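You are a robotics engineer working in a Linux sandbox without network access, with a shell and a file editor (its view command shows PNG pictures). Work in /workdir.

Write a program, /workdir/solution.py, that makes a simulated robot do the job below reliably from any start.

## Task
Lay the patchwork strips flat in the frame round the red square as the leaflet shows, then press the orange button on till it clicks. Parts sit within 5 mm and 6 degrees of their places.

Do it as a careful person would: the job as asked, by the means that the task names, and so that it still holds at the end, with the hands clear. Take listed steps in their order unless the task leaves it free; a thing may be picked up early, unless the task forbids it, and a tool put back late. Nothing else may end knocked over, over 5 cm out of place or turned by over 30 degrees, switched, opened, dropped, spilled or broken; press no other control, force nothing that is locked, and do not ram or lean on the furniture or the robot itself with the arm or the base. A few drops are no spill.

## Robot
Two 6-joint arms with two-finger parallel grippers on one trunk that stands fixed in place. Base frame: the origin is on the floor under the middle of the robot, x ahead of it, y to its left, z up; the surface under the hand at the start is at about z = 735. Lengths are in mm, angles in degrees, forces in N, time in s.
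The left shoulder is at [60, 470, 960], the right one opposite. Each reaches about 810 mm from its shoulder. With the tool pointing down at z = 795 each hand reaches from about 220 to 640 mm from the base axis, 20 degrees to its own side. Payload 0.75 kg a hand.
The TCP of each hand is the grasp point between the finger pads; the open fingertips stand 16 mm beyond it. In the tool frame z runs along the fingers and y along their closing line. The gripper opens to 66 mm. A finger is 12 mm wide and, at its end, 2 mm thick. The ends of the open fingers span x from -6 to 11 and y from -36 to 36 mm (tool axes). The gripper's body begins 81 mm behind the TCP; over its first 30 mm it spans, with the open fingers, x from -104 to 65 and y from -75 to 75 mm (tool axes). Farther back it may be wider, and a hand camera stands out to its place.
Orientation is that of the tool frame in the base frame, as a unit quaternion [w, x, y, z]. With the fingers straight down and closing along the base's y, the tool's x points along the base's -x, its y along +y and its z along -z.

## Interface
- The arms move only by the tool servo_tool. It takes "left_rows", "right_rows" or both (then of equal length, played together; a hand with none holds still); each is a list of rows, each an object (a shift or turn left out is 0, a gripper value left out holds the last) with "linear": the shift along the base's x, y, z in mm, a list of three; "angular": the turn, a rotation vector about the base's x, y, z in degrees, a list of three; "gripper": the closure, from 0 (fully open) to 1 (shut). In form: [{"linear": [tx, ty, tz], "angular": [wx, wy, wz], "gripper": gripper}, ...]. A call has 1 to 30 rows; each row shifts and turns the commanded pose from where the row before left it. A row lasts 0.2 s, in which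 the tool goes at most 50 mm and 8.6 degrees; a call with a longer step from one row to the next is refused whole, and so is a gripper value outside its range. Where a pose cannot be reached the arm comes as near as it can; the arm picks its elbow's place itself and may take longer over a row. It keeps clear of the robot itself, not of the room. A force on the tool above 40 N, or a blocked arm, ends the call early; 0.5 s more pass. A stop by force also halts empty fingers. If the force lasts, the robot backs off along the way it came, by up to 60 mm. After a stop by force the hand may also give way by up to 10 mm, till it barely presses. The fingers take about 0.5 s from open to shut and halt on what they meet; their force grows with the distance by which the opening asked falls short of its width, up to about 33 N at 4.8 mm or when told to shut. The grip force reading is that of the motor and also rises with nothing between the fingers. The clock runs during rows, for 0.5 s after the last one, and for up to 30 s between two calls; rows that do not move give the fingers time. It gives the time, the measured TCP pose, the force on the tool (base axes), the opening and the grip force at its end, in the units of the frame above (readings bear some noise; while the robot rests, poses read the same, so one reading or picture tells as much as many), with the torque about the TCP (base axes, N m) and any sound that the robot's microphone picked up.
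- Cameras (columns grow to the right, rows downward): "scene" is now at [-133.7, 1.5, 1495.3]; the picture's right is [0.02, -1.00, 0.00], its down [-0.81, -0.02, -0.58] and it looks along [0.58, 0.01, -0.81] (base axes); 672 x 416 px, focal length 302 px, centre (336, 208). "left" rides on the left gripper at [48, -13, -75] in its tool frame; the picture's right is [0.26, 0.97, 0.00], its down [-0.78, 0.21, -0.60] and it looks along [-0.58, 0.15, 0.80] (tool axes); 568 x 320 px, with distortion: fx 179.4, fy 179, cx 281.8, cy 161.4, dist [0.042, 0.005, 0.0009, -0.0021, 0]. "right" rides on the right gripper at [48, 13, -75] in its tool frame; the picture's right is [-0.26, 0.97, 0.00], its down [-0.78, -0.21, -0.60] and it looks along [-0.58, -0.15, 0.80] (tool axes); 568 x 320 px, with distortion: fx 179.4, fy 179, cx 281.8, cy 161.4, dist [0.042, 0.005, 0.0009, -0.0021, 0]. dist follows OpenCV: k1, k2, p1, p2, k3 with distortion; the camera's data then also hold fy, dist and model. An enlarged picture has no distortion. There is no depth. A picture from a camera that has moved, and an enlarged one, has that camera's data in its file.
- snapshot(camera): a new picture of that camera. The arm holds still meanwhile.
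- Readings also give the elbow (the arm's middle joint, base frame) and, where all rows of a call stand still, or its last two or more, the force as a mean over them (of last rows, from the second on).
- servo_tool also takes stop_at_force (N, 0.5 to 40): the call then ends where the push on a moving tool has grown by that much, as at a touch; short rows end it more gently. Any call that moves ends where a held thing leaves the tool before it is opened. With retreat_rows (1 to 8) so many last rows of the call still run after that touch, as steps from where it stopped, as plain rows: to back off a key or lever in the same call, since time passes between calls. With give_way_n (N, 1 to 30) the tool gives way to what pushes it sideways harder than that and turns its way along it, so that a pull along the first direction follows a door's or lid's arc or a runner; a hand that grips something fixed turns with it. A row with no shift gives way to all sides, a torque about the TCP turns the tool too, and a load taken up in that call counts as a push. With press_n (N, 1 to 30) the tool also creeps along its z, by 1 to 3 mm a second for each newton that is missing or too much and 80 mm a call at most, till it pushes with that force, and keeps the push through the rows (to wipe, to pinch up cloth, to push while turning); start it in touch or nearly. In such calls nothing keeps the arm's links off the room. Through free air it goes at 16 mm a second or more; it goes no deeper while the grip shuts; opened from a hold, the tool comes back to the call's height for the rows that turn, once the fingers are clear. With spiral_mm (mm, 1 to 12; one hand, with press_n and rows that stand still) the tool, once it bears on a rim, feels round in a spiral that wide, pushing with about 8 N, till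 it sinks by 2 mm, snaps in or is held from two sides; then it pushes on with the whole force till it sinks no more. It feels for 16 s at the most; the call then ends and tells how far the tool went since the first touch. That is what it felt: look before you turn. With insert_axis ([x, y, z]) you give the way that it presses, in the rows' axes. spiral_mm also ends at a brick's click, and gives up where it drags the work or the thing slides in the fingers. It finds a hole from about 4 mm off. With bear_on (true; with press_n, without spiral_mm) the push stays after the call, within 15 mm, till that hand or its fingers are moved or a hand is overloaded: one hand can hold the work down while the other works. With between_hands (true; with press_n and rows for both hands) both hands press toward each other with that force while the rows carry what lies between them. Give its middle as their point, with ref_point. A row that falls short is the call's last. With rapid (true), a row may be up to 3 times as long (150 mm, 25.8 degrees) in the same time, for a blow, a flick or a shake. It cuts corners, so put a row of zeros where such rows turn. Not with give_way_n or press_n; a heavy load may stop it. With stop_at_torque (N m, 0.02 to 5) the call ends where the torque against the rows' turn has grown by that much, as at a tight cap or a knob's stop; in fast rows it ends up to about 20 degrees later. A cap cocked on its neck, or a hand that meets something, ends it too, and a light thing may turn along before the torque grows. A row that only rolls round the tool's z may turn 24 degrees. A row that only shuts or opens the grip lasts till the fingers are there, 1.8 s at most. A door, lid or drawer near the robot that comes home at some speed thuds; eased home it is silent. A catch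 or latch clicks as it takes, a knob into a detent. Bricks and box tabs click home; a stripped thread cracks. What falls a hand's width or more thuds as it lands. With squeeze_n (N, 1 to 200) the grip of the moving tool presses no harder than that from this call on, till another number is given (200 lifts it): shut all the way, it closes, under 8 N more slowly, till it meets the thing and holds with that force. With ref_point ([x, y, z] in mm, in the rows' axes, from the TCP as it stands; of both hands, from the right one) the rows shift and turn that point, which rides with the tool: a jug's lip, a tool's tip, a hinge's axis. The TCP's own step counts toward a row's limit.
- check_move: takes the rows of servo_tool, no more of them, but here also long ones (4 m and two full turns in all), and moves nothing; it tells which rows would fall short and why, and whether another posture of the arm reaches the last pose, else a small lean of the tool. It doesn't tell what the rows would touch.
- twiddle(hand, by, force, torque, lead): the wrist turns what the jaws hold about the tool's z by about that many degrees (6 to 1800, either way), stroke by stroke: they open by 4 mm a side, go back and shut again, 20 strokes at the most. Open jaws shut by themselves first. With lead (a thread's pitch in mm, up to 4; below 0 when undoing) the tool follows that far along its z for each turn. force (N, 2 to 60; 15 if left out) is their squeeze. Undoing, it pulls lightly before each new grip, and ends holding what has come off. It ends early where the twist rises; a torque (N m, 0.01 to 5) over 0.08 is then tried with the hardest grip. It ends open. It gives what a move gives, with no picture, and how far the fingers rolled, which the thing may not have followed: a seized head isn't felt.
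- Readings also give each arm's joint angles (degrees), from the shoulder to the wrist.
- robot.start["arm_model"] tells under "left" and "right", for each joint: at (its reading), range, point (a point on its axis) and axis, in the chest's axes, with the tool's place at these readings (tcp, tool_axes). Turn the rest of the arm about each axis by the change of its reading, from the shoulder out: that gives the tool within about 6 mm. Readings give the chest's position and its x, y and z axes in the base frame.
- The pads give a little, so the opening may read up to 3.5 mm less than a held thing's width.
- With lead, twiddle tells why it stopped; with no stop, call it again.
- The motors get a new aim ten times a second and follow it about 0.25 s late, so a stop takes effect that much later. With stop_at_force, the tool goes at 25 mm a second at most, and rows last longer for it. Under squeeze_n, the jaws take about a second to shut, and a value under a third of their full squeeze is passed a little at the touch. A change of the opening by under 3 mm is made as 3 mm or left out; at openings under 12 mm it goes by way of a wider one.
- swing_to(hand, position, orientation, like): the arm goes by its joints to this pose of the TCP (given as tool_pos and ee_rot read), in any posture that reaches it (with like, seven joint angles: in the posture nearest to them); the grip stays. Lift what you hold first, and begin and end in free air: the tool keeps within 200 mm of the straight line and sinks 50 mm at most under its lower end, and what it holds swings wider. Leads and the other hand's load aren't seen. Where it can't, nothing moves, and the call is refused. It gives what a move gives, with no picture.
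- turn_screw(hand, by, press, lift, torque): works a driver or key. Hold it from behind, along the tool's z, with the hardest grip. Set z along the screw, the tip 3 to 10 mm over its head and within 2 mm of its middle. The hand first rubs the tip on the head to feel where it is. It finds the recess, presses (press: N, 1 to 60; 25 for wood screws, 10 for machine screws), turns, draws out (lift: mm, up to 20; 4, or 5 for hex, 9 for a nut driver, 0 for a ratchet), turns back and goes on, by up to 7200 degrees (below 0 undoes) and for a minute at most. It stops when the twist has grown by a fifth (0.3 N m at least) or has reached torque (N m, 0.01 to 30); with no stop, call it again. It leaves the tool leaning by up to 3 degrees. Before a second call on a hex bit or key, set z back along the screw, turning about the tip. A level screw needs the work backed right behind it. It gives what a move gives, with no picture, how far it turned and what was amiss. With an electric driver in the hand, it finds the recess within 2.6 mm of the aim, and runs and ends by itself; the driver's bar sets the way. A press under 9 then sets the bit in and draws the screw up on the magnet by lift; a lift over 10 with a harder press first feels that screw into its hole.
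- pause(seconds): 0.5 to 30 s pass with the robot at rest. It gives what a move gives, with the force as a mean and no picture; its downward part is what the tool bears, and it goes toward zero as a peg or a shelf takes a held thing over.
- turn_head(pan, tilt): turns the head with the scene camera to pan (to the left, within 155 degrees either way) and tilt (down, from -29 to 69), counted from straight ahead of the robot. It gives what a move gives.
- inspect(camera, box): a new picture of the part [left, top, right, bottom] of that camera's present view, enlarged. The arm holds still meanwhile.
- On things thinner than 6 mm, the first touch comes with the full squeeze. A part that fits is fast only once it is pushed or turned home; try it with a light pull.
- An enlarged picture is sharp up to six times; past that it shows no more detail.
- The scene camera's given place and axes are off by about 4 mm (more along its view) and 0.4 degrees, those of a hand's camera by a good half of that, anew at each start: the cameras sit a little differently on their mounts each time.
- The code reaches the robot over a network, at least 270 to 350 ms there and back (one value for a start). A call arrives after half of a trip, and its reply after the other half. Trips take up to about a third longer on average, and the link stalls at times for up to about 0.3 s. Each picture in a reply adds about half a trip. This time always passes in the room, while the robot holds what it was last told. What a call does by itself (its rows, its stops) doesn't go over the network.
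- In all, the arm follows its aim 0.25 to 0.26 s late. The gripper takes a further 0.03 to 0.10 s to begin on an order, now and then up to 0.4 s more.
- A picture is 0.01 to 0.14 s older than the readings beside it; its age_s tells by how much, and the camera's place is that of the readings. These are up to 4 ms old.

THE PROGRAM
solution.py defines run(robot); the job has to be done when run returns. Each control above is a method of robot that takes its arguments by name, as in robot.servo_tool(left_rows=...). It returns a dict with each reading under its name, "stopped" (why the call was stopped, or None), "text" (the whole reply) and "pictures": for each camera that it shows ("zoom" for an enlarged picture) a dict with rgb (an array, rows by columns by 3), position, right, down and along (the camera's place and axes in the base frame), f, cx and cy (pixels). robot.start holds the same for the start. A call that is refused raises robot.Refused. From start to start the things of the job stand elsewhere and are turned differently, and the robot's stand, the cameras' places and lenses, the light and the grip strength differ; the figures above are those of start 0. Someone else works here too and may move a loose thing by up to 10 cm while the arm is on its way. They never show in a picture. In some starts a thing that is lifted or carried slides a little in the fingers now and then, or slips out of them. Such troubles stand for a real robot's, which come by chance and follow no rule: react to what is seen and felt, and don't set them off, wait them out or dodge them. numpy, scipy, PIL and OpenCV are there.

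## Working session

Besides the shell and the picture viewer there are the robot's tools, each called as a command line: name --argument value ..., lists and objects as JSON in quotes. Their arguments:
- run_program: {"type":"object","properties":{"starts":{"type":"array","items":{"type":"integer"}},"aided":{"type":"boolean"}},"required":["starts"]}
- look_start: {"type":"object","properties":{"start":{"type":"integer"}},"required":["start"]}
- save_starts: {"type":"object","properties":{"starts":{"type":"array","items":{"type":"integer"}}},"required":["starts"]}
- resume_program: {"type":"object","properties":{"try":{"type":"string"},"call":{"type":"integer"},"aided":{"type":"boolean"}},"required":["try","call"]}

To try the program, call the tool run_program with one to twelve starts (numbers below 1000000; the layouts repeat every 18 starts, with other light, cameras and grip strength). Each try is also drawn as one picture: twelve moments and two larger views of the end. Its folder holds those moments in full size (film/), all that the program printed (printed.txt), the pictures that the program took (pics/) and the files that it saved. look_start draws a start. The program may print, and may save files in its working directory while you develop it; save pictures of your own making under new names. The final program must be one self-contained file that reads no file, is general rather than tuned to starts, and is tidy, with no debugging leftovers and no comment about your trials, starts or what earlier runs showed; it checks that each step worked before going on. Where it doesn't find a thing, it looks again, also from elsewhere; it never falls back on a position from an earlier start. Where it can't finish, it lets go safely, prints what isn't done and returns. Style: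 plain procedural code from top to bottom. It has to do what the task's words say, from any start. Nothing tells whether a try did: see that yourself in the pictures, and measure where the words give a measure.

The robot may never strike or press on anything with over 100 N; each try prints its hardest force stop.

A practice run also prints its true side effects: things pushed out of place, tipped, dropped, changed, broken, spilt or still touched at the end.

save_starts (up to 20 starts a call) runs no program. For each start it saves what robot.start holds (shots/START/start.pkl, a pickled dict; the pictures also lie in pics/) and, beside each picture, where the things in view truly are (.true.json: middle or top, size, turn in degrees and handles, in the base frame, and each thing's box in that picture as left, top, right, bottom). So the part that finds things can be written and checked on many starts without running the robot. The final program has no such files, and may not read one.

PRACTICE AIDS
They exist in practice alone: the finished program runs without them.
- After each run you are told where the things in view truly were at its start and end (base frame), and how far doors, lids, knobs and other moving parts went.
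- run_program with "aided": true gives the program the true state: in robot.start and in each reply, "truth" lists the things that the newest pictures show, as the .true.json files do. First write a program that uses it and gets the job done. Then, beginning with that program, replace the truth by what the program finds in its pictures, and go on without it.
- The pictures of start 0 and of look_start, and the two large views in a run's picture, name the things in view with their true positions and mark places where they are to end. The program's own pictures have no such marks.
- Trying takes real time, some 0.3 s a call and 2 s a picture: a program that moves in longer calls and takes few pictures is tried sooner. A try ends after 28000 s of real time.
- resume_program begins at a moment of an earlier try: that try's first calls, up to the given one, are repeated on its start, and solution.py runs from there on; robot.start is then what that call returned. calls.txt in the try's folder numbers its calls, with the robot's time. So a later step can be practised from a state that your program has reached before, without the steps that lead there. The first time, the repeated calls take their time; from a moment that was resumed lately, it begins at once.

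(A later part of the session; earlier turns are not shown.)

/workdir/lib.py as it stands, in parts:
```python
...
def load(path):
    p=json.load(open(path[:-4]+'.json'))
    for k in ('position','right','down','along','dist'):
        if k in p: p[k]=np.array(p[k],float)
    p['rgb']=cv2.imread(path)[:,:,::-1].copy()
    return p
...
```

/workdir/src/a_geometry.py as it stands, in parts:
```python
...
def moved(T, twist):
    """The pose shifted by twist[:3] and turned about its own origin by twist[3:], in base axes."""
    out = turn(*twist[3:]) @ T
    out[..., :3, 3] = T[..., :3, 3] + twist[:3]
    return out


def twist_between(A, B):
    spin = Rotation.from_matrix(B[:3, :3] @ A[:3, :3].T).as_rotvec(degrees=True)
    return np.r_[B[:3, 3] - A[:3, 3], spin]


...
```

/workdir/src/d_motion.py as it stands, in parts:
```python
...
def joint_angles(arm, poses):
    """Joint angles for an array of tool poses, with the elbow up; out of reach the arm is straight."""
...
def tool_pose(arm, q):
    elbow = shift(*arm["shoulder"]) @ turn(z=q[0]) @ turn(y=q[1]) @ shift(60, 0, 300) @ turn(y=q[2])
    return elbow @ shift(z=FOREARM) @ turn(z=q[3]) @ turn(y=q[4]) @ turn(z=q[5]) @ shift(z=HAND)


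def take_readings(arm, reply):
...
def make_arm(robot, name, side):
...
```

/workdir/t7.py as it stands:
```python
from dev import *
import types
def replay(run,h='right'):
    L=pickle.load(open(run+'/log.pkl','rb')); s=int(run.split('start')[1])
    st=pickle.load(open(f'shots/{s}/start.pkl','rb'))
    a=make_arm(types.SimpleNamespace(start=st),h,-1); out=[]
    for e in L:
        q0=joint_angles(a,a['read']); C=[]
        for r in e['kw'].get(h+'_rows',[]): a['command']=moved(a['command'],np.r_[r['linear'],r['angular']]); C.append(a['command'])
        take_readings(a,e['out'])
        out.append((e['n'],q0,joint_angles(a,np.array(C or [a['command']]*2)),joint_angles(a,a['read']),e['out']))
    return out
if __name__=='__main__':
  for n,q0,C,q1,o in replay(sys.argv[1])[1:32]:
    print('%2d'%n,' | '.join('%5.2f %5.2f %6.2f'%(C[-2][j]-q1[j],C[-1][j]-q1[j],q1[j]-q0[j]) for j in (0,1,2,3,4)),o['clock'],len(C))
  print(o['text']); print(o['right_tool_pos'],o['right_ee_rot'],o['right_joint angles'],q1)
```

View /workdir/pics/m.png

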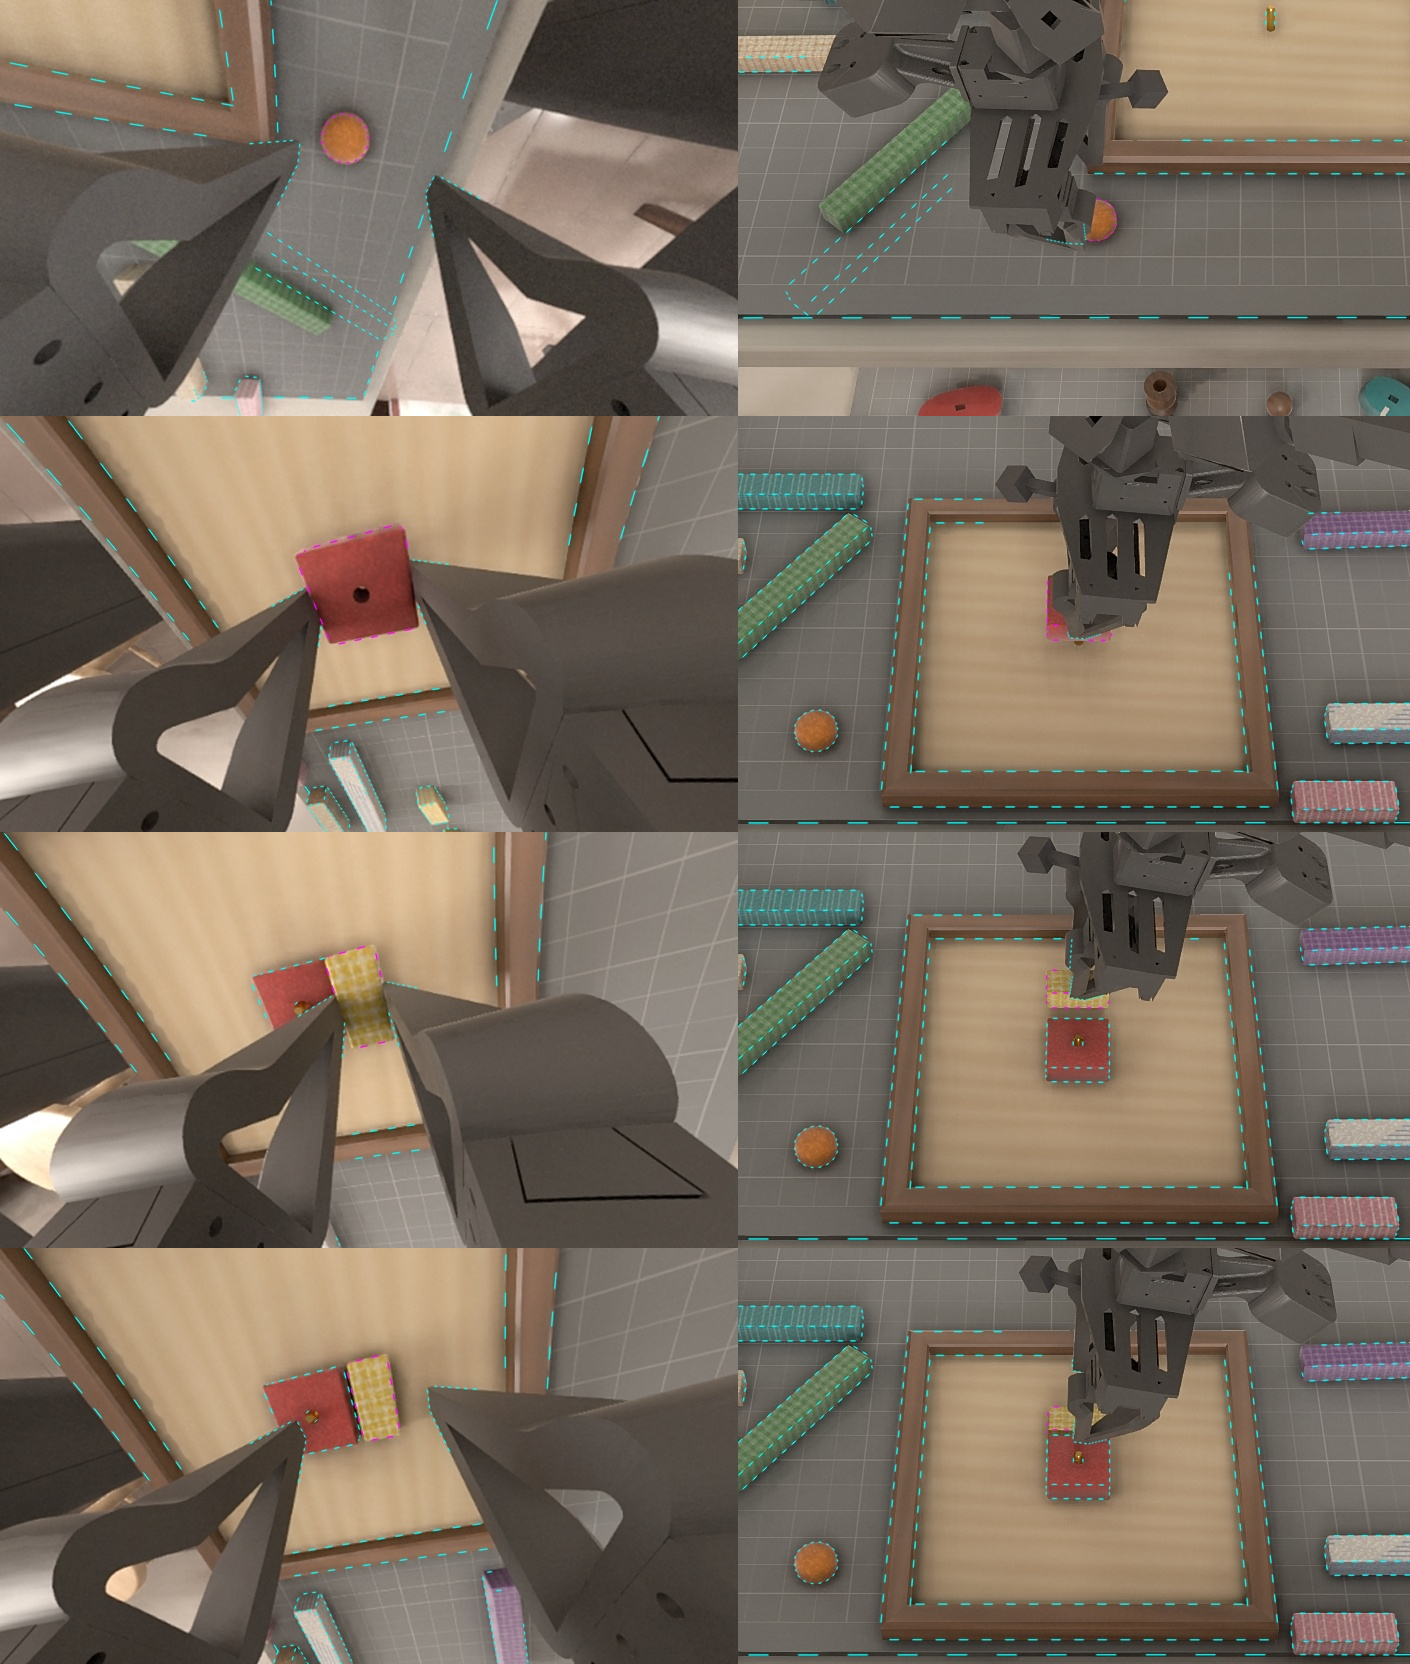

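```bash
cd /workdir && cat > t8.py <<'E'
from t7 import *
import t7
def data(run,h):
    L=pickle.load(open(run+'/log.pkl','rb')); s=int(run.split('start')[1])
    st=L[0]['start'] if 'start' in L[0] else pickle.load(open(f'shots/{s}/start.pkl','rb'))
    a=make_arm(types.SimpleNamespace(start=st),h,-1 if h=='right' else 1); out=[]
    for e in L:
        rows=e['kw'].get(h+'_rows',[])
        if not rows: continue
        q0=joint_angles(a,a['read']); C=[]
        for r in rows: a['command']=moved(a['command'],np.r_[r['linear'],r['angular']]); C.append(a['command'])
        take_readings(a,e['out']); C=joint_angles(a,np.array(C)); q1=joint_angles(a,a['read'])
        if len(C)>4: out.append((q1,q1-q0,np.sign((C[-2]-C[-1]).round(3)),C[-2]-q1,twist_between(a['read'],a['command'])))
    return a,[np.array(x) for x in zip(*out)]
if __name__=='__main__':
  for run in sys.argv[1:]:
    a,(Q,D,W,S,TW)=data(run,'right')
    T=np.array([tool_pose(a,q) for q in Q]); r=np.linalg.norm((T[:,:3,3]-120*T[:,:3,2]-a['shoulder'])[:,:2],axis=1)/100-4.5
    print(run,len(Q))
    for j in range(6):
        ok=abs(D[:,j])>0.3; A=np.c_[1+0*r,r,W[:,j],W[:,j]*r,W[:,j]*(abs(D[:,j])<1)][ok]; y=S[ok,j]; w=np.ones(len(y))
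        for _ in range(10): c=np.linalg.lstsq(A*w[:,None],y*w,rcond=None)[0]; w=1/np.sqrt(1+((y-A@c)/.2)**2)
        print(j,ok.sum(),c,'mad %.2f'%(1.48*np.median(abs(y-A@c))))
    A=np.array([np.c_[np.eye(3),t[:3,:3]] for t in T]).reshape(-1,6); y=TW[:,3:].ravel(); c=np.linalg.lstsq(A,y,rcond=None)[0]; print('rot',c,(y-A@c).std())
E
python3 t8.py runs/010_start0 runs/008_start0 runs/008_start3
```

```text
runs/010_start0 96
0 38 [ 0.06 -0.41  0.5   0.04 -0.5 ] mad 0.35
1 69 [-0.63 -0.21  1.17  0.19 -0.28] mad 0.56
2 66 [ 0.51 -0.21  0.21 -0.16  0.26] mad 0.79
3 55 [ 0.49  0.54  0.26  0.07 -0.53] mad 0.99
4 78 [-1.08  0.04  0.09 -0.12 -0.09] mad 0.71
5 69 [ 0.13 -1.19  0.87 -0.65 -0.  ] mad 0.75
rot [ 1.11 -1.1  -0.86  1.05  0.98 -0.92] 0.370706647326574
runs/008_start0 54
0 12 [ 0.44 -0.37  0.44  0.21 -0.11] mad 0.16
1 29 [-0.24 -0.36  1.1   0.09 -0.05] mad 0.25
2 30 [-0.19 -0.34  0.33 -0.08  0.13] mad 0.64
3 28 [-1.42 -0.33 -0.18  0.14  0.42] mad 0.42
4 32 [-1.09  0.81  0.18 -0.08 -0.04] mad 0.24
5 33 [ 1.1  -0.38 -0.04 -0.03  0.07] mad 0.34
rot [ 0.79 -1.51  1.18  1.03  0.88  1.1 ] 0.22617228959713231
runs/008_start3 54
0 10 [ 0.46 -0.16  0.19  0.06  0.1 ] mad 0.11
1 25 [-0.28 -0.58  1.42  0.17 -0.14] mad 0.18
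2 30 [-0.21 -0.29  0.31  0.02  0.2 ] mad 0.39
3 31 [-1.4  -0.03  0.03  0.07 -0.04] mad 0.19
4 30 [-1.17  0.84  0.07  0.03 -0.05] mad 0.27
5 30 [ 1.24 -0.26  0.26  0.16 -0.04] mad 0.18
rot [ 0.82 -1.51  1.36  1.12  0.95  1.37] 0.18796966125555822
```

```bash
cd /workdir && cat > t9.py <<'E'
from t8 import *
a,(Q,D,W,S,TW)=data('runs/010_start0','right')
for i in list(range(5,22))+list(range(36,50))+list(range(60,92)):
    print(i,' | '.join('%5.1f %5.1f %2d %5.2f'%(Q[i,j],D[i,j],W[i,j],S[i,j]) for j in (0,1,2,4)))
E
python3 t9.py
```

```text
5  -9.7 -44.9 -1  0.77 | -36.8 -64.0 -1 -0.72 | 119.2  27.2 -1  0.93 |  98.1  37.9  1 -0.89
6  54.9  64.6  1  0.21 |  35.4  72.2  1 -0.06 |  90.6 -28.6 -1  0.63 |  51.8 -46.3 -1 -3.11
7  54.4  -0.6 -1  0.08 |  37.3   1.9  1  0.01 |  90.1  -0.4 -1  0.92 |  48.8  -3.0 -1 -3.11
8  54.4   0.0 -1 -0.14 |  39.3   2.1  1  0.27 |  91.0   0.9  1  1.03 |  46.2  -2.6 -1 -2.96
9  54.3  -0.0 -1 -0.23 |  39.6   0.3  1  0.12 |  90.5  -0.5 -1  0.67 |  46.6   0.4  1 -2.97
10  54.4   0.1  0 -0.03 |  35.8  -3.8 -1 -2.38 |  89.2  -1.3 -1  1.37 |  52.6   6.3  1 -3.46
11  33.4 -21.0  0 -0.26 |  34.4  -1.4  0 -1.01 |  90.2   1.0  0 -0.52 |  56.3   3.8  0  0.22
12  33.1  -0.3 -1 -0.33 |  38.7   4.2  1  1.21 |  89.6  -0.6 -1 -1.50 |  55.6  -0.6 -1  0.50
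13  33.0  -0.1 -1 -0.34 |  40.1   1.4  1  1.22 |  89.2  -0.4 -1 -1.77 |  54.6  -1.0 -1  0.66
14  33.1   0.0  0 -0.19 |  35.6  -4.5 -1 -1.02 |  89.2   0.1 -1 -1.69 |  58.9   4.3  1  1.12
15 -10.6 -43.6 -1  0.75 | -36.1 -71.7 -1 -0.73 | 117.9  28.7 -1  0.56 |  99.5  40.6  1 -0.73
16  56.1  66.6  1 -0.43 |  44.5  80.7  1  0.04 |  74.2 -43.7 -1  0.54 |  57.5 -41.9  1 -1.58
17  55.3  -0.8 -1 -0.52 |  45.1   0.6  1  0.34 |  75.1   0.9  1  0.66 |  53.8  -3.8 -1 -1.33
18  55.2  -0.0 -1 -0.71 |  47.2   2.1  1  0.44 |  75.1   0.0 -1  0.03 |  52.1  -1.6 -1 -1.43
19  55.0  -0.3 -1 -0.56 |  47.2   0.0  1  0.47 |  75.0  -0.1 -1 -0.06 |  52.2   0.1  1 -1.28
20  55.0  -0.0  0 -0.44 |  43.4  -3.8 -1 -2.06 |  74.8  -0.2 -1 -0.31 |  56.5   4.7  1 -0.82
21  23.5 -31.4 -1 -0.33 |  24.7 -18.7 -1 -0.81 | 107.2  32.4  1 -0.53 |  45.8 -10.8  1  0.45
36 -10.3 -73.8 -1  0.85 | -36.2 -79.2  1  0.52 | 117.9  41.4 -1  0.15 |  99.7  43.7  1 -0.89
37  38.7  49.0  1  0.54 |  37.6  73.8  1  0.61 |  85.9 -32.0 -1 -0.26 |  63.3 -36.4  1 -1.03
38  38.4  -0.3 -1  0.31 |  39.3   1.6  1  0.72 |  86.7   0.7  1 -0.19 |  59.8  -3.5 -1 -0.53
39  38.4   0.0 -1  0.25 |  41.4   2.1  1  0.75 |  86.8   0.1 -1 -0.53 |  58.0  -1.8 -1 -0.84
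40  38.3  -0.1 -1  0.34 |  41.4   0.0  1  0.51 |  86.7  -0.1 -1 -0.63 |  57.8  -0.2 -1 -0.64
41  38.3  -0.0  0  0.52 |  36.9  -4.6 -1 -1.76 |  85.7  -1.0 -1 -0.16 |  63.6   5.8  1 -0.93
42  50.3  12.0  1 -0.42 |  52.9  16.0  1  0.19 |  55.5 -30.2 -1 -0.22 |  66.7   3.1  1 -1.03
43  49.5  -0.8 -1 -0.51 |  52.8  -0.1 -1 -2.40 |  57.4   1.8  1  0.29 |  64.1  -2.6 -1 -0.81
44  49.6   0.0 -1 -0.63 |  52.1  -0.7 -1 -1.96 |  57.5   0.1 -1 -0.48 |  63.9  -0.2  1 -0.39
45  49.3  -0.3 -1 -0.45 |  52.6   0.5  1  0.10 |  57.1  -0.4 -1 -0.20 |  64.4   0.5  1 -0.69
46  49.6   0.3  1 -0.43 |  53.1   0.6  1 -0.33 |  57.0  -0.1  1  0.60 |  64.5   0.1 -1 -1.22
47  49.6  -0.0 -1 -0.71 |  53.0  -0.1 -1 -2.59 |  57.3   0.4  1  0.38 |  63.9  -0.6 -1 -0.82
48  49.5  -0.1 -1 -0.66 |  52.7  -0.3 -1 -2.49 |  57.2  -0.1 -1 -0.16 |  63.8  -0.1  1 -0.52
49  49.3  -0.2 -1 -0.52 |  53.2   0.5  1  0.42 |  57.2  -0.1  1  0.81 |  63.3  -0.5 -1 -1.47
60  49.4  -0.0  0 -0.55 |  51.8  -0.2 -1 -2.66 |  57.1  -0.4 -1 -0.14 |  64.9   0.5  1 -0.59
61 -11.4 -60.8 -1  1.08 | -37.7 -89.6 -1 -0.67 | 119.4  62.3 -1  0.22 |  97.7  32.9  1 -0.67
62  34.7  46.1  1  0.74 |  30.8  68.6  1  0.68 |  99.8 -19.6 -1 -0.32 |  57.4 -40.4 -1 -1.73
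63  34.7   0.0 -1  0.49 |  32.7   1.8  1  0.41 |  99.6  -0.2 -1 -0.02 |  54.0  -3.4 -1 -1.52
64  34.7   0.0 -1  0.42 |  35.0   2.3  1  0.44 |  99.7   0.0 -1  0.34 |  51.8  -2.2 -1 -1.52
65  34.9   0.2 -1  0.15 |  34.9  -0.1 -1 -1.43 |  99.7   0.1  1  0.63 |  51.8  -0.0  1 -1.30
66  34.9  -0.0 -1 -0.01 |  34.9  -0.0 -1 -1.19 |  99.9   0.1  1  0.57 |  51.9   0.1  1 -1.43
67  34.6  -0.3 -1  0.17 |  34.8  -0.1 -1 -0.89 |  99.9  -0.0 -1  0.19 |  51.9   0.0 -1 -1.63
68  34.5  -0.2  0  0.47 |  29.8  -5.0 -1 -1.86 |  98.7  -1.0 -1  0.26 |  58.2   6.1  1 -1.54
69  45.5  11.0  1 -0.10 |  53.6  23.7  1 -0.59 |  54.2 -44.6 -1  0.84 |  62.2   4.0 -1 -1.42
70  45.5   0.0 -1 -0.50 |  53.5  -0.1  1 -0.41 |  56.6   2.5  1  0.69 |  59.3  -2.9 -1 -0.99
71  45.3  -0.2 -1 -0.44 |  53.6   0.1  1 -0.38 |  55.9  -0.7 -1  0.57 |  59.9   0.6  1 -1.22
72  45.3   0.0  1 -0.27 |  54.2   0.6  1  0.29 |  56.6   0.7  1  0.32 |  58.3  -1.6 -1 -1.06
73  45.3   0.0 -1 -0.48 |  54.4   0.2  1  0.32 |  56.5  -0.1 -1 -0.11 |  58.1  -0.2  1 -0.65
74  45.3  -0.0 -1 -0.52 |  54.6   0.2  1  0.32 |  56.5  -0.0 -1 -0.27 |  58.3   0.2  1 -0.71
75  45.6   0.2  1 -0.05 |  53.9  -0.7 -1 -1.98 |  58.4   1.9  1  0.32 |  56.6  -1.7 -1 -0.34
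76  45.7   0.0  0 -0.33 |  52.5  -1.4 -1 -2.49 |  57.5  -0.7 -1  0.28 |  60.3   2.8  1 -1.22
77  45.6  -0.0  0 -0.30 |  52.3  -0.2 -1 -2.57 |  56.9  -0.5 -1  0.50 |  60.9   0.7  1 -1.19
78 -10.5 -56.1 -1  0.20 | -38.1 -90.4 -1 -0.27 | 120.3  63.4 -1 -0.17 |  97.2  36.3  1 -0.44
79  52.5  63.0  1  0.56 |  26.9  65.0  1  1.07 | 106.7 -13.6 -1 -1.04 |  53.0 -44.1 -1 -0.87
80  52.9   0.4  1  0.63 |  29.1   2.2  1  0.80 | 105.2  -1.5 -1 -0.42 |  51.3  -1.8 -1 -1.12
81  52.8  -0.1  1  0.70 |  31.6   2.4  1  0.72 | 105.1  -0.0  1  0.41 |  48.7  -2.6 -1 -1.22
82  52.9   0.1  1  0.64 |  31.6   0.0 -1 -1.27 | 105.4   0.3  1  0.54 |  48.4  -0.3 -1 -1.06
83  52.8  -0.0  1  0.70 |  31.3  -0.2 -1 -1.23 | 105.7   0.3  1  0.43 |  48.5   0.1  1 -0.98
84  52.8  -0.1  0  0.57 |  26.4  -4.9 -1 -2.00 | 104.5  -1.2 -1  0.02 |  54.9   6.3  1 -0.80
85  50.9  -1.9  1  0.19 |  49.6  23.2  1 -1.54 |  60.9 -43.6 -1  2.73 |  66.2  11.3  1 -3.17
86  50.7  -0.2 -1 -0.22 |  49.5  -0.0 -1 -3.39 |  64.4   3.5  1  2.61 |  61.9  -4.3 -1 -2.93
87  50.6  -0.1 -1 -0.25 |  49.5  -0.0 -1 -3.64 |  64.2  -0.2 -1  2.24 |  62.3   0.4  1 -3.04
88  50.5  -0.1 -1 -0.22 |  49.2  -0.3 -1 -3.46 |  64.3   0.2  1  2.36 |  62.3  -0.0 -1 -3.16
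89  50.4  -0.1  1  0.12 |  49.6   0.5  1 -0.63 |  64.6   0.2 -1  1.91 |  61.0  -1.3 -1 -3.12
90  50.4   0.0  1  0.04 |  50.0   0.4  1 -0.64 |  64.9   0.3 -1  1.48 |  60.9  -0.1 -1 -2.92
91  50.4  -0.0 -1  0.05 |  50.2   0.1  1 -0.64 |  64.6  -0.3 -1  1.56 |  61.0   0.1  1 -2.94
```

```bash
cd /workdir && python3 - <<'E'
import pickle
L=pickle.load(open('runs/010_start0/log.pkl','rb'))
for e in L:
    for t in e['out'].get('truth',[]):
        if 'orange' in t['name'] and e['name']=='snapshot': print(e['n'],t)
for e in L[176:192]:
    print(e['n'],e['name'],e['out'].get('right_tool_pos'),e['out'].get('right_opening'),[(t['centre'],t['yaw'],t['tilt'],t['foot_top_z']) for t in e['out'].get('truth',[]) if t['size'][0]==40])
E
```

```text
177 inspect None None [([419.0, -9.0, 756.0], 89.0, 0, [748.0, 764.0]), ([456.0, -12.0, 784.0], 89.0, 2, [776.0, 793.0])]
178 servo_tool [450.9, -17.6, 794.3] 18.4 [([419.0, -9.0, 756.0], 89.0, 0, [748.0, 764.0]), ([450.0, -9.0, 774.0], 90.0, 1, [766.0, 782.0])]
179 servo_tool [452.5, -17.2, 797.4] 18.4 [([419.0, -9.0, 756.0], 89.0, 0, [748.0, 764.0]), ([451.0, -8.0, 777.0], 90.0, 1, [769.0, 785.0])]
180 snapshot None None [([419.0, -9.0, 756.0], 89.0, 0, [748.0, 764.0]), ([451.0, -8.0, 777.0], 90.0, 1, [769.0, 785.0])]
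181 inspect None None [([419.0, -9.0, 756.0], 89.0, 0, [748.0, 764.0]), ([452.0, -8.0, 777.0], 90.0, 1, [769.0, 786.0])]
182 servo_tool [453.1, -17.3, 788.4] 18.4 [([419.0, -9.0, 756.0], 89.0, 0, [748.0, 764.0]), ([452.0, -9.0, 768.0], 90.0, 1, [760.0, 777.0])]
183 servo_tool [453.2, -16.6, 786.6] 18.4 [([419.0, -9.0, 756.0], 89.0, 0, [748.0, 764.0]), ([452.0, -8.0, 767.0], 90.0, 1, [758.0, 775.0])]
184 servo_tool [452.5, -17.4, 785.0] 18.4 [([419.0, -9.0, 756.0], 89.0, 0, [748.0, 764.0]), ([451.0, -8.0, 765.0], 90.0, 1, [756.0, 773.0])]
185 servo_tool [449.2, -17.6, 782.5] 18.4 [([418.0, -9.0, 756.0], 90.0, 0, [748.0, 764.0]), ([448.0, -9.0, 762.0], 90.0, 1, [754.0, 771.0])]
186 servo_tool [447.3, -18.9, 782.8] 28.5 [([418.0, -9.0, 756.0], 89.0, 0, [748.0, 764.0]), ([451.0, -9.0, 756.0], 88.0, 0, [748.0, 764.0])]
187 servo_tool [445.6, -20.0, 799.2] 28.5 [([418.0, -9.0, 756.0], 89.0, 0, [748.0, 764.0]), ([451.0, -9.0, 756.0], 88.0, 0, [748.0, 764.0])]
188 servo_tool [446.9, -19.2, 800.4] 55.4 [([418.0, -9.0, 756.0], 89.0, 0, [748.0, 764.0]), ([451.0, -9.0, 756.0], 88.0, 0, [748.0, 764.0])]
189 snapshot None None [([418.0, -9.0, 756.0], 89.0, 0, [748.0, 764.0]), ([451.0, -9.0, 756.0], 88.0, 0, [748.0, 764.0])]
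190 inspect None None [([418.0, -9.0, 756.0], 89.0, 0, [748.0, 764.0]), ([451.0, -9.0, 756.0], 88.0, 0, [748.0, 764.0])]
191 servo_tool [447.2, -18.5, 804.9] 55.4 [([418.0, -9.0, 756.0], 89.0, 0, [748.0, 764.0]), ([451.0, -9.0, 756.0], 88.0, 0, [748.0, 764.0])]
192 servo_tool [221.5, -485.1, 1074.8] 55.4 [([418.0, -9.0, 756.0], 89.0, 0, [748.0, 764.0]), ([451.0, -9.0, 756.0], 88.0, 0, [748.0, 764.0])]
```

```bash
cd /workdir && ls && wc -l src/*.py && cat src/a_geometry.py src/b_fit.py
```

```text
H.pkl
W.pkl
WW.pkl
build.py
dev.py
devhead.py
devtail.py
exp
ident.py
kin.py
lib.py
mont.py
pics
runs
shots
solution.py
src
start0
t1.py
t2.py
t3.py
t4.py
t5.py
t6.py
t7.py
t8.py
t9.py
tab.py
  223 src/a_geometry.py
  181 src/b_fit.py
  221 src/c_survey.py
  211 src/d_motion.py
  245 src/e_look.py
  153 src/f_plan.py
  200 src/g_hands.py
 1434 total
import cv2
import numpy as np
from scipy import ndimage
from scipy.spatial import ConvexHull
from scipy.spatial.transform import Rotation

# ---------------------------------------------------------------- the kit

TABLE_Z = 735.0
MAT_Z = 741.0
MAT = np.array([360.0, 880.0])
FLOOR = 6.0            # heights in the frame, from its underside
WALL = 16.0
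PIN_TOP = 29.0
OUTER = 116.0          # half widths of the frame
INNER = 100.5
WIDTH = 20.0           # section of a strip
THICK = 16.0
TIP = 16.0             # from the tool point to the ends of the fingers

# The gripper's rail, bracket, motor and camera, as corners in the tool's axes.
GRIPPER_BOXES = [([-22, -75, -112], [22, 75, -81]), ([-104, -24, -135], [-22, 24, -78]),
                 ([-28, -25, -225], [28, 25, -112]), ([22, -30, -112], [66, 30, -68])]

RINGS = [
    [("yellow", 40), ("pink", 60), ("teal", 60), ("blue", 80)],
    [("cream", 80), ("yellow", 100), ("green", 100), ("purple", 120)],
    [("pink", 120), ("white", 140), ("blue", 140), ("teal", 160)],
    [("yellow", 160), ("cream", 180), ("purple", 180), ("green", 200)],
]

# Log ratios of red and of blue to green, against the grey of the mat.
TINTS = {"red": (0.94, -0.06), "orange": (0.65, -0.7), "yellow": (0.14, -0.52), "pink": (0.27, 0.05),
         "teal": (-0.49, 0.02), "blue": (-0.15, 0.39), "cream": (0.1, -0.18), "green": (-0.3, -0.37),
         "purple": (0.28, 0.39), "white": (0.0, 0.0), "brown": (0.3, -0.23), "grey": (0.0, 0.0)}

# ---------------------------------------------------------------- geometry

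X, Y, Z = np.eye(3)


def unit(v):
    return v / (np.linalg.norm(v, axis=-1, keepdims=True) + 1e-12)


def bell(value, width):
    return np.exp(-0.5 * (value / width) ** 2)


def ramp(value, low, high):
    return np.clip((value - low) / (high - low), 0, 1)


def shift(x=0.0, y=0.0, z=0.0):
    T = np.eye(4)
    T[:3, 3] = x, y, z
    return T


def turn(x=0.0, y=0.0, z=0.0):
    """The pose turned by a rotation vector in degrees."""
    T = np.eye(4)
    T[:3, :3] = cv2.Rodrigues(np.radians([x, y, z]))[0]
    return T


def inverse(T):
    return np.linalg.inv(T)


def apply(T, points):
    return np.asarray(points, float) @ T[:3, :3].T + T[:3, 3]


def moved(T, twist):
    """The pose shifted by twist[:3] and turned about its own origin by twist[3:], in base axes."""
    out = turn(*twist[3:]) @ T
    out[..., :3, 3] = T[..., :3, 3] + twist[:3]
    return out


def twist_between(A, B):
    spin = Rotation.from_matrix(B[:3, :3] @ A[:3, :3].T).as_rotvec(degrees=True)
    return np.r_[B[:3, 3] - A[:3, 3], spin]


def yaw_of(T):
    return np.degrees(np.arctan2(T[1, 0], T[0, 0]))


def corners(low, high):
    return np.array([[x, y, z] for x in (low[0], high[0]) for y in (low[1], high[1])
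                     for z in (low[2], high[2])], float)


def convex(points, radius=0.0, shortest=7.0, piece=14.0):
    """A convex solid rounded by radius: its faces, and its edges cut into short pieces."""
    points = np.asarray(points, float)
    hull = ConvexHull(points)
    edges = []
    for i, neighbours in enumerate(hull.neighbors):
        for k, j in enumerate(neighbours):
            first, second = hull.equations[i, :3], hull.equations[j, :3]
            a, b = points[np.delete(hull.simplices[i], k)]
            length = np.linalg.norm(b - a)
            if j > i and first @ second < 0.9999 and length >= shortest:
                count = int(np.ceil(length / piece))
                step = (b - a) / count
                edges += [[a + step * (m + 0.5), step / 2, first, second] for m in range(count)]
    planes = np.unique(hull.equations.round(6), axis=0) - [0, 0, 0, radius]
    return {"points": points, "planes": planes, "radius": radius,
            "edges": np.array(edges).reshape(-1, 4, 3)}


def block(size, radius=0.0, centre=(0, 0, 0), **cut):
    half = np.array(size) / 2 - radius
    return convex(corners(-half, half) + centre, radius, **cut)


def frame_solids():
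    profile = [(OUTER, 0), (OUTER, WALL - 3), (OUTER - 3, WALL), (INNER + 1.5, WALL),
               (INNER, WALL - 1.5), (INNER, FLOOR)]
    wall = [[r, side * r, z] for r, z in profile for side in (-1, 1)]
    solids = [convex(apply(turn(z=90 * k), wall), shortest=50) for k in range(4)]
    return solids + [block([6, 6, PIN_TOP - FLOOR + 2], 2.95, [0, 0, (PIN_TOP + FLOOR - 2) / 2])]


def button_solids():
    angles = np.radians(np.arange(0, 360, 22.5))
    rings = [(10.0, -4.0), (10.0, 1.0), (5.0, 4.0)]
    return [convex([[r * np.cos(a), r * np.sin(a), z] for r, z in rings for a in angles], 3.0, shortest=1.5)]


def finger_points(opening, shares):
    """Corners of cuts through both fingers, at shares of the way from their ends to where they bend."""
    end = corners([-2.1, 0, TIP], [7.75, 2.1, TIP])[::2]
    bend = corners([-15, 3.5, -20], [14, 20.5, -20])[::2]
    finger = np.concatenate([end + share * (bend - end) for share in shares]) + [0, opening / 2, 0]
    return np.array([finger, finger * [1, -1, 1]])


def fingertip_solids(opening):
    blades = [convex(points, piece=4) for points in finger_points(opening, [0, 1])]
    return [dict(blade, edges=blade["edges"][blade["edges"][:, 0, 2] > -5]) for blade in blades]


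def finger_solids(opening, margin):
    knuckle = np.r_[corners([-23, 5, -50], [24, 25, -42]), corners([-18, 6, -81], [16, 25, -80])]
    knuckles = [np.r_[bend, (knuckle + [0, opening / 2, 0]) * [1, side, 1]]
                for bend, side in zip(finger_points(opening, [1]), (1, -1))]
    return [convex(points, margin) for points in [*finger_points(opening, [0, 1]), *knuckles]]


def gripper_points(opening):
    """Points of the fingers and the gripper's body that would touch something first."""
    boxes = [corners(*box) for box in GRIPPER_BOXES]
    middles = [(box[1::2] + box[[3, 7, 1, 5]]) / 2 for box in boxes]
    return np.concatenate([*finger_points(opening, [0, 0.14, 0.28, 0.45, 0.7, 1]), *boxes, *middles])


def hidden(eye, points, bodies, slack=1.0):
    """Which points lie behind some body, seen from eye."""
    out = np.zeros(len(points), bool)
    reach = 1 - slack / np.linalg.norm(points - eye, axis=1)
    for body in bodies:
        local = inverse(body["pose"])
        start, rays = apply(local, eye), (points - eye) @ local[:3, :3].T
        for solid in body["solids"]:
            normals = solid["planes"][:, :3]
            rate = rays @ normals.T
            cross = -(normals @ start + solid["planes"][:, 3]) / np.where(abs(rate) < 1e-9, 1e-9, rate)
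            enter = np.where(rate < 0, cross, 0).max(1)
            leave = np.where(rate >= 0, cross, 9).min(1)
            out |= (enter < leave) & (enter < reach)
    return out


def make_bodies():
    """All things on the table, the pieces in the leaflet's order, each with its place in the frame."""
    def body(name, colour, solids, **more):
        return name, dict(name=name, colour=colour, solids=solids, pose=None, sure=False, **more)

    level = FLOOR + THICK / 2
    board = apply(turn(y=30), corners([-3, -212, 0], [20, 212, 300]))
    bodies = [body("mat", "grey", [block([*MAT, 6], 0, [0, 0, -3], piece=30)]),
              body("leaflet", "grey", [convex(board)]),
              body("frame", "brown", frame_solids()),
              body("red square", "red", [block([39.6, 39.6, THICK], 1.5, piece=8)], creases=True,
                   size=np.array([40, 40, THICK]), turns=4, place=shift(z=level), ring=0)]
    for ring, strips in enumerate(RINGS, 1):
        for side, (colour, length) in enumerate(strips):
            # A strip's x runs along it and its y points away from the red square.
            place = turn(z=-90 * (side + 1)) @ shift(-10 if side in (1, 2) else 0, 10 + WIDTH * ring, level)
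            solid = block([length - 0.4, WIDTH - 0.4, THICK], 1.5, piece=9)
            bodies.append(body(f"{colour} {length} mm strip", colour, [solid], creases=True,
                               size=np.array([length, WIDTH, THICK]), turns=2, place=place, ring=ring))
    bodies.append(body("orange button", "orange", button_solids(), size=np.array([26.0, 26.0, 14.0]),
                       turns=12, place=shift(z=FLOOR + THICK + 7), ring=5))
    return {name: dict(body, number=number) for number, (name, body) in enumerate(bodies)}


def pieces(bodies):
    return [body for body in bodies.values() if "size" in body]


def located(bodies, but=None):
    return [body for body in bodies.values() if body["pose"] is not None and body is not but]


def clearance(points, bodies):
    """For each point, about how far it is from the nearest of the bodies."""
    least = np.full(np.shape(points)[:-1], 999.0)
    for body in bodies:
        local = apply(inverse(body["pose"]), points)
        for solid in body["solids"]:
            least = np.minimum(least, (local @ solid["planes"][:, :3].T + solid["planes"][:, 3]).max(-1))
    return least


def beyond(body, half, points):
    """How far points lie outside a rectangle round the body's middle, seen from above."""
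    return (abs(apply(inverse(body["pose"]), points)[..., :2]) - half).max(-1)


# ---------------------------------------------------------------- fitting models to pictures

SCAN = 32              # samples to either side of an edge


def as_view(picture):
    pose = np.eye(4)
    pose[:3] = np.array([picture[key] for key in ("right", "down", "along", "position")], float).T
    pose[:3, :3] = Rotation.from_matrix(pose[:3, :3]).as_matrix()
    return {"rgb": np.asarray(picture["rgb"], np.float32), "pose": pose, "grey": np.zeros(2),
            "f": np.array([picture["f"], picture.get("fy", picture["f"])]),
            "centre": np.array([picture["cx"], picture["cy"]]) - 0.5,
            "dist": np.array(picture.get("dist", np.zeros(5)), float), "covers": []}


def project(view, points):
    """Pixels of points; far outside the picture for those behind the camera."""
    local = apply(inverse(view["pose"]), points)
    depth = np.maximum(local[..., 2], 0.2 * np.linalg.norm(local, axis=-1))
    x, y = local[..., 0] / depth, local[..., 1] / depth
    k1, k2, p1, p2, k3 = view["dist"]
    r = x * x + y * y
    gain = 1 + r * (k1 + r * (k2 + r * k3))
    bent = np.stack([x * gain + 2 * p1 * x * y + p2 * (r + 2 * x * x),
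                     y * gain + p1 * (r + 2 * y * y) + 2 * p2 * x * y], -1)
    return np.where(local[..., 2:] > 0, bent * view["f"] + view["centre"], -9999)


def colours_at(view, points):
    """Colours at an array of points; NaN outside the picture."""
    pixels = project(view, points).astype(np.float32).reshape(len(points), -1, 2)
    colours = cv2.remap(view["rgb"], pixels, None, cv2.INTER_LINEAR, borderValue=(np.nan,) * 3)
    return colours.reshape(np.shape(points))


def tint(rgb):
    """Log ratios of red and blue to green, and log brightness."""
    log = np.log(rgb + 6.0)
    return np.stack([log[..., 0] - log[..., 1], log[..., 2] - log[..., 1], log.mean(-1)], -1)


def outline(eye, body):
    """Pieces of the body's edges that face the eye: middle, half length and normal of each."""
    start = apply(inverse(body["pose"]), eye)
    found = []
    for solid in body["solids"]:
        middle, half, first, second = solid["edges"].transpose(1, 0, 2)
        sight = unit(start - middle)
        facing = np.sort([(first * sight).sum(1), (second * sight).sum(1)], axis=0)
        rim = (facing[0] < 0) & (facing[1] >= 0)
        crease = (facing[0] > 0.25) & body.get("creases", False)
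        outward = unit(first + second)
        normal = unit(np.cross(half, sight))
        downward = (first - second) * np.sign((second - first) @ body["pose"][2, :3] + 1e-9)[:, None]
        normal *= np.sign((normal * np.where(rim[:, None], outward, downward)).sum(1, keepdims=True) + 1e-9)
        middle = middle + solid["radius"] * np.where(rim[:, None], normal, outward)
        found.append(np.c_[middle, half, normal][rim | crease])
    found = np.concatenate(found)
    axes = body["pose"][:3, :3]
    return apply(body["pose"], found[:, :3]), found[:, 3:6] @ axes.T, found[:, 6:9] @ axes.T


def lever(points, normals, origin):
    """How far each point goes along its normal per unit of a twist about origin."""
    return np.c_[normals, np.radians(np.cross(points - origin, normals))]


def scan_edges(view, body, spread, bodies, origin, scale):
    """For each visible piece of the body's edges, how edge-like the picture is at each offset across it."""
    eye = view["pose"][:3, 3]
    middle, half, normal = outline(eye, body)
    others = [b for b in bodies if b["name"] != body["name"]] + view["covers"]
    probes = np.concatenate([middle + 0.7 * half, middle - 0.7 * half])
    seen = np.isfinite(colours_at(view, probes)[:, 0])
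    if seen.any():
        seen &= ~(hidden(eye, probes, others, 2.5) | hidden(eye, probes, [body], 12.0))
    seen = seen.reshape(2, -1).all(0)
    sight = unit(middle - eye)
    pixel = np.linalg.norm(middle - eye, axis=1) * (sight @ view["pose"][:3, 2]) / view["f"][0]
    seen &= (pixel > 0) & (pixel < 2.6) & (np.linalg.norm(np.cross(half, sight), axis=1) > 0.6 * pixel)
    if not seen.any():
        return None
    middle, half, normal, pixel = (a[seen] for a in (middle, half, normal, pixel))
    effect = lever(middle, normal, origin) @ spread
    step = np.maximum(np.maximum(0.5 * pixel, 0.15), (3 * scale * np.linalg.norm(effect, axis=1) + 3) / SCAN)
    across = np.arange(-SCAN, SCAN + 1)[None, :, None, None] * (step[:, None] * normal)[:, None, None]
    along = np.linspace(-0.9, 0.9, 10)[None, None, :, None] * half[:, None, None]
    profile = colours_at(view, middle[:, None, None] + across + along).mean(2)

    blind = np.isnan(profile[..., 0])
    profile = np.nan_to_num(profile)
    width = np.clip(np.maximum(1.6, 2.5 * pixel) / step, 1, 10).round().astype(int)[:, None]
    index, each = np.arange(2 * SCAN + 1), np.arange(len(profile))[:, None]
    total = np.cumsum(np.dstack([profile, blind]), 1) - np.dstack([profile, blind]) / 2
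    inside = (total - total[each, np.maximum(index - width, 0)]) / width[..., None]
    outside = (total[each, np.minimum(index + width, 2 * SCAN)] - total) / width[..., None]
    inner, outer = tint(inside[..., :3]), tint(outside[..., :3])
    own = np.array(TINTS[body["colour"]])
    belongs = bell(np.linalg.norm(inner[..., :2] - view["grey"] - own, axis=-1), 0.12 + 0.35 * np.linalg.norm(own))
    strength = np.linalg.norm((inner - outer) * [1, 1, 0.3], axis=-1) * (0.1 + 0.9 * belongs)
    strength[(inside[..., 3] + outside[..., 3] > 0) | (index < width) | (index > 2 * SCAN - width)] = 0
    slope = (np.gradient(profile, axis=1) * unit(outside[..., :3] - inside[..., :3])).sum(-1)
    return {"effect": effect, "step": step, "pixel": pixel, "score": strength / (strength + 0.15),
            "slope": ndimage.gaussian_filter1d(slope, 1.0, axis=1)}


def search_edges(effect, step, score):
    """A rough guess at the unknowns, by trying many at random, six unknowns at a time."""
    random, guess = np.random.default_rng(0), np.zeros(effect.shape[1])
    for first in range(0, len(guess), 6):
        part = effect[:, first:first + 6]
        each = np.flatnonzero(abs(part).sum(1) > 0)
        if len(each) == 0:
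            continue
        tries = random.normal(size=(3000, part.shape[1]))
        tries[:1000] *= 0.4
        for blur, scatter in ((3.0, 0.3), (2.0, 0.15), (1.2, 0.07), (0.8, 0.03), (0.6, 0.0)):
            smooth = ndimage.gaussian_filter1d(score ** 2, blur, axis=1)
            at = np.rint((effect[each] @ guess + tries @ part[each].T) / step[each]).astype(int) + SCAN
            merit = smooth[each, np.clip(at, 0, 2 * SCAN)].mean(1) * np.exp(-0.008 * (tries ** 2).sum(1))
            best = tries[np.argsort(-merit)[:40]]
            tries = np.r_[best, np.repeat(best, 25, 0) + scatter * random.normal(size=(1000, part.shape[1]))]
        guess[first:first + 6] = best[0]
    return guess


def match_edges(scans, start, search):
    """The unknowns that lay the models' edges on those of the pictures, and how well each edge agrees."""
    effect, step, pixel, score, slope = (np.concatenate([s[key] for s in scans])
                                         for key in ("effect", "step", "pixel", "score", "slope"))
    each, index = np.arange(len(step)), np.arange(-SCAN, SCAN + 1)
    noise = 0.3 + 0.4 * pixel
    change = search_edges(effect, step, score) if search else 0 * start
    for window in (3.0, 2.0, 1.5):
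        gap = (index * step[:, None] - (effect @ change)[:, None]) / noise[:, None]
        peak = np.argmax(score * bell(gap, 2.5 * window), 1)
        near = bell(index + SCAN - peak[:, None], 2.5) * np.maximum(slope, 1e-3) ** 2
        offset = step * (near @ index) / near.sum(1)
        for _ in range(4):
            trust = ramp(score[each, peak], 0, 0.4) ** 2
            trust /= (1 + ((offset - effect @ change) / (window * noise)) ** 2) ** 2
            weighted = effect.T * trust / noise ** 2 / 3
            change = np.linalg.solve(weighted @ effect + np.eye(len(start)), weighted @ offset - start)
    return start + change, trust


def about(origin, twist):
    """The motion that a twist about origin makes."""
    return moved(shift(*origin), twist) @ shift(*-origin)


def fit_edges(links, bodies, origin):
    """Fits unknowns of unit spread to pictures.

    A link (view, body, spread) says that in this view the body is off by the twist spread @ unknowns about
    origin. Returns the unknowns and, for each link, how well each visible edge agrees (0 to 1).
    """
    unknowns = np.zeros(links[0][2].shape[1])
    for scale in (1.0, 0.4):
        scans = []
        for view, body, spread in links:
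            back = inverse(about(origin, spread @ unknowns))
            covers = [dict(cover, pose=back @ cover["pose"]) for cover in view["covers"]]
            scans.append(scan_edges(dict(view, pose=back @ view["pose"], covers=covers), body, spread,
                                    bodies, origin, scale))
        if not any(scans):
            return 0 * unknowns, [np.zeros(0) for _ in links]
        unknowns, trust = match_edges([scan for scan in scans if scan], unknowns, scale == 1.0)
    return unknowns, np.split(trust, np.cumsum([len(scan["step"]) if scan else 0 for scan in scans])[:-1])


def support(trusts):
    """The share of the visible edges that agree."""
    return np.concatenate(trusts).sum() / max(sum(map(len, trusts)), 4)


def fit_body(views, body, bodies, spread):
    """Where the body truly lies, near its supposed pose."""
    unknowns, trusts = fit_edges([(view, body, spread) for view in views], bodies, body["pose"][:3, 3])
    return {"pose": moved(body["pose"], spread @ unknowns), "support": support(trusts)}
```

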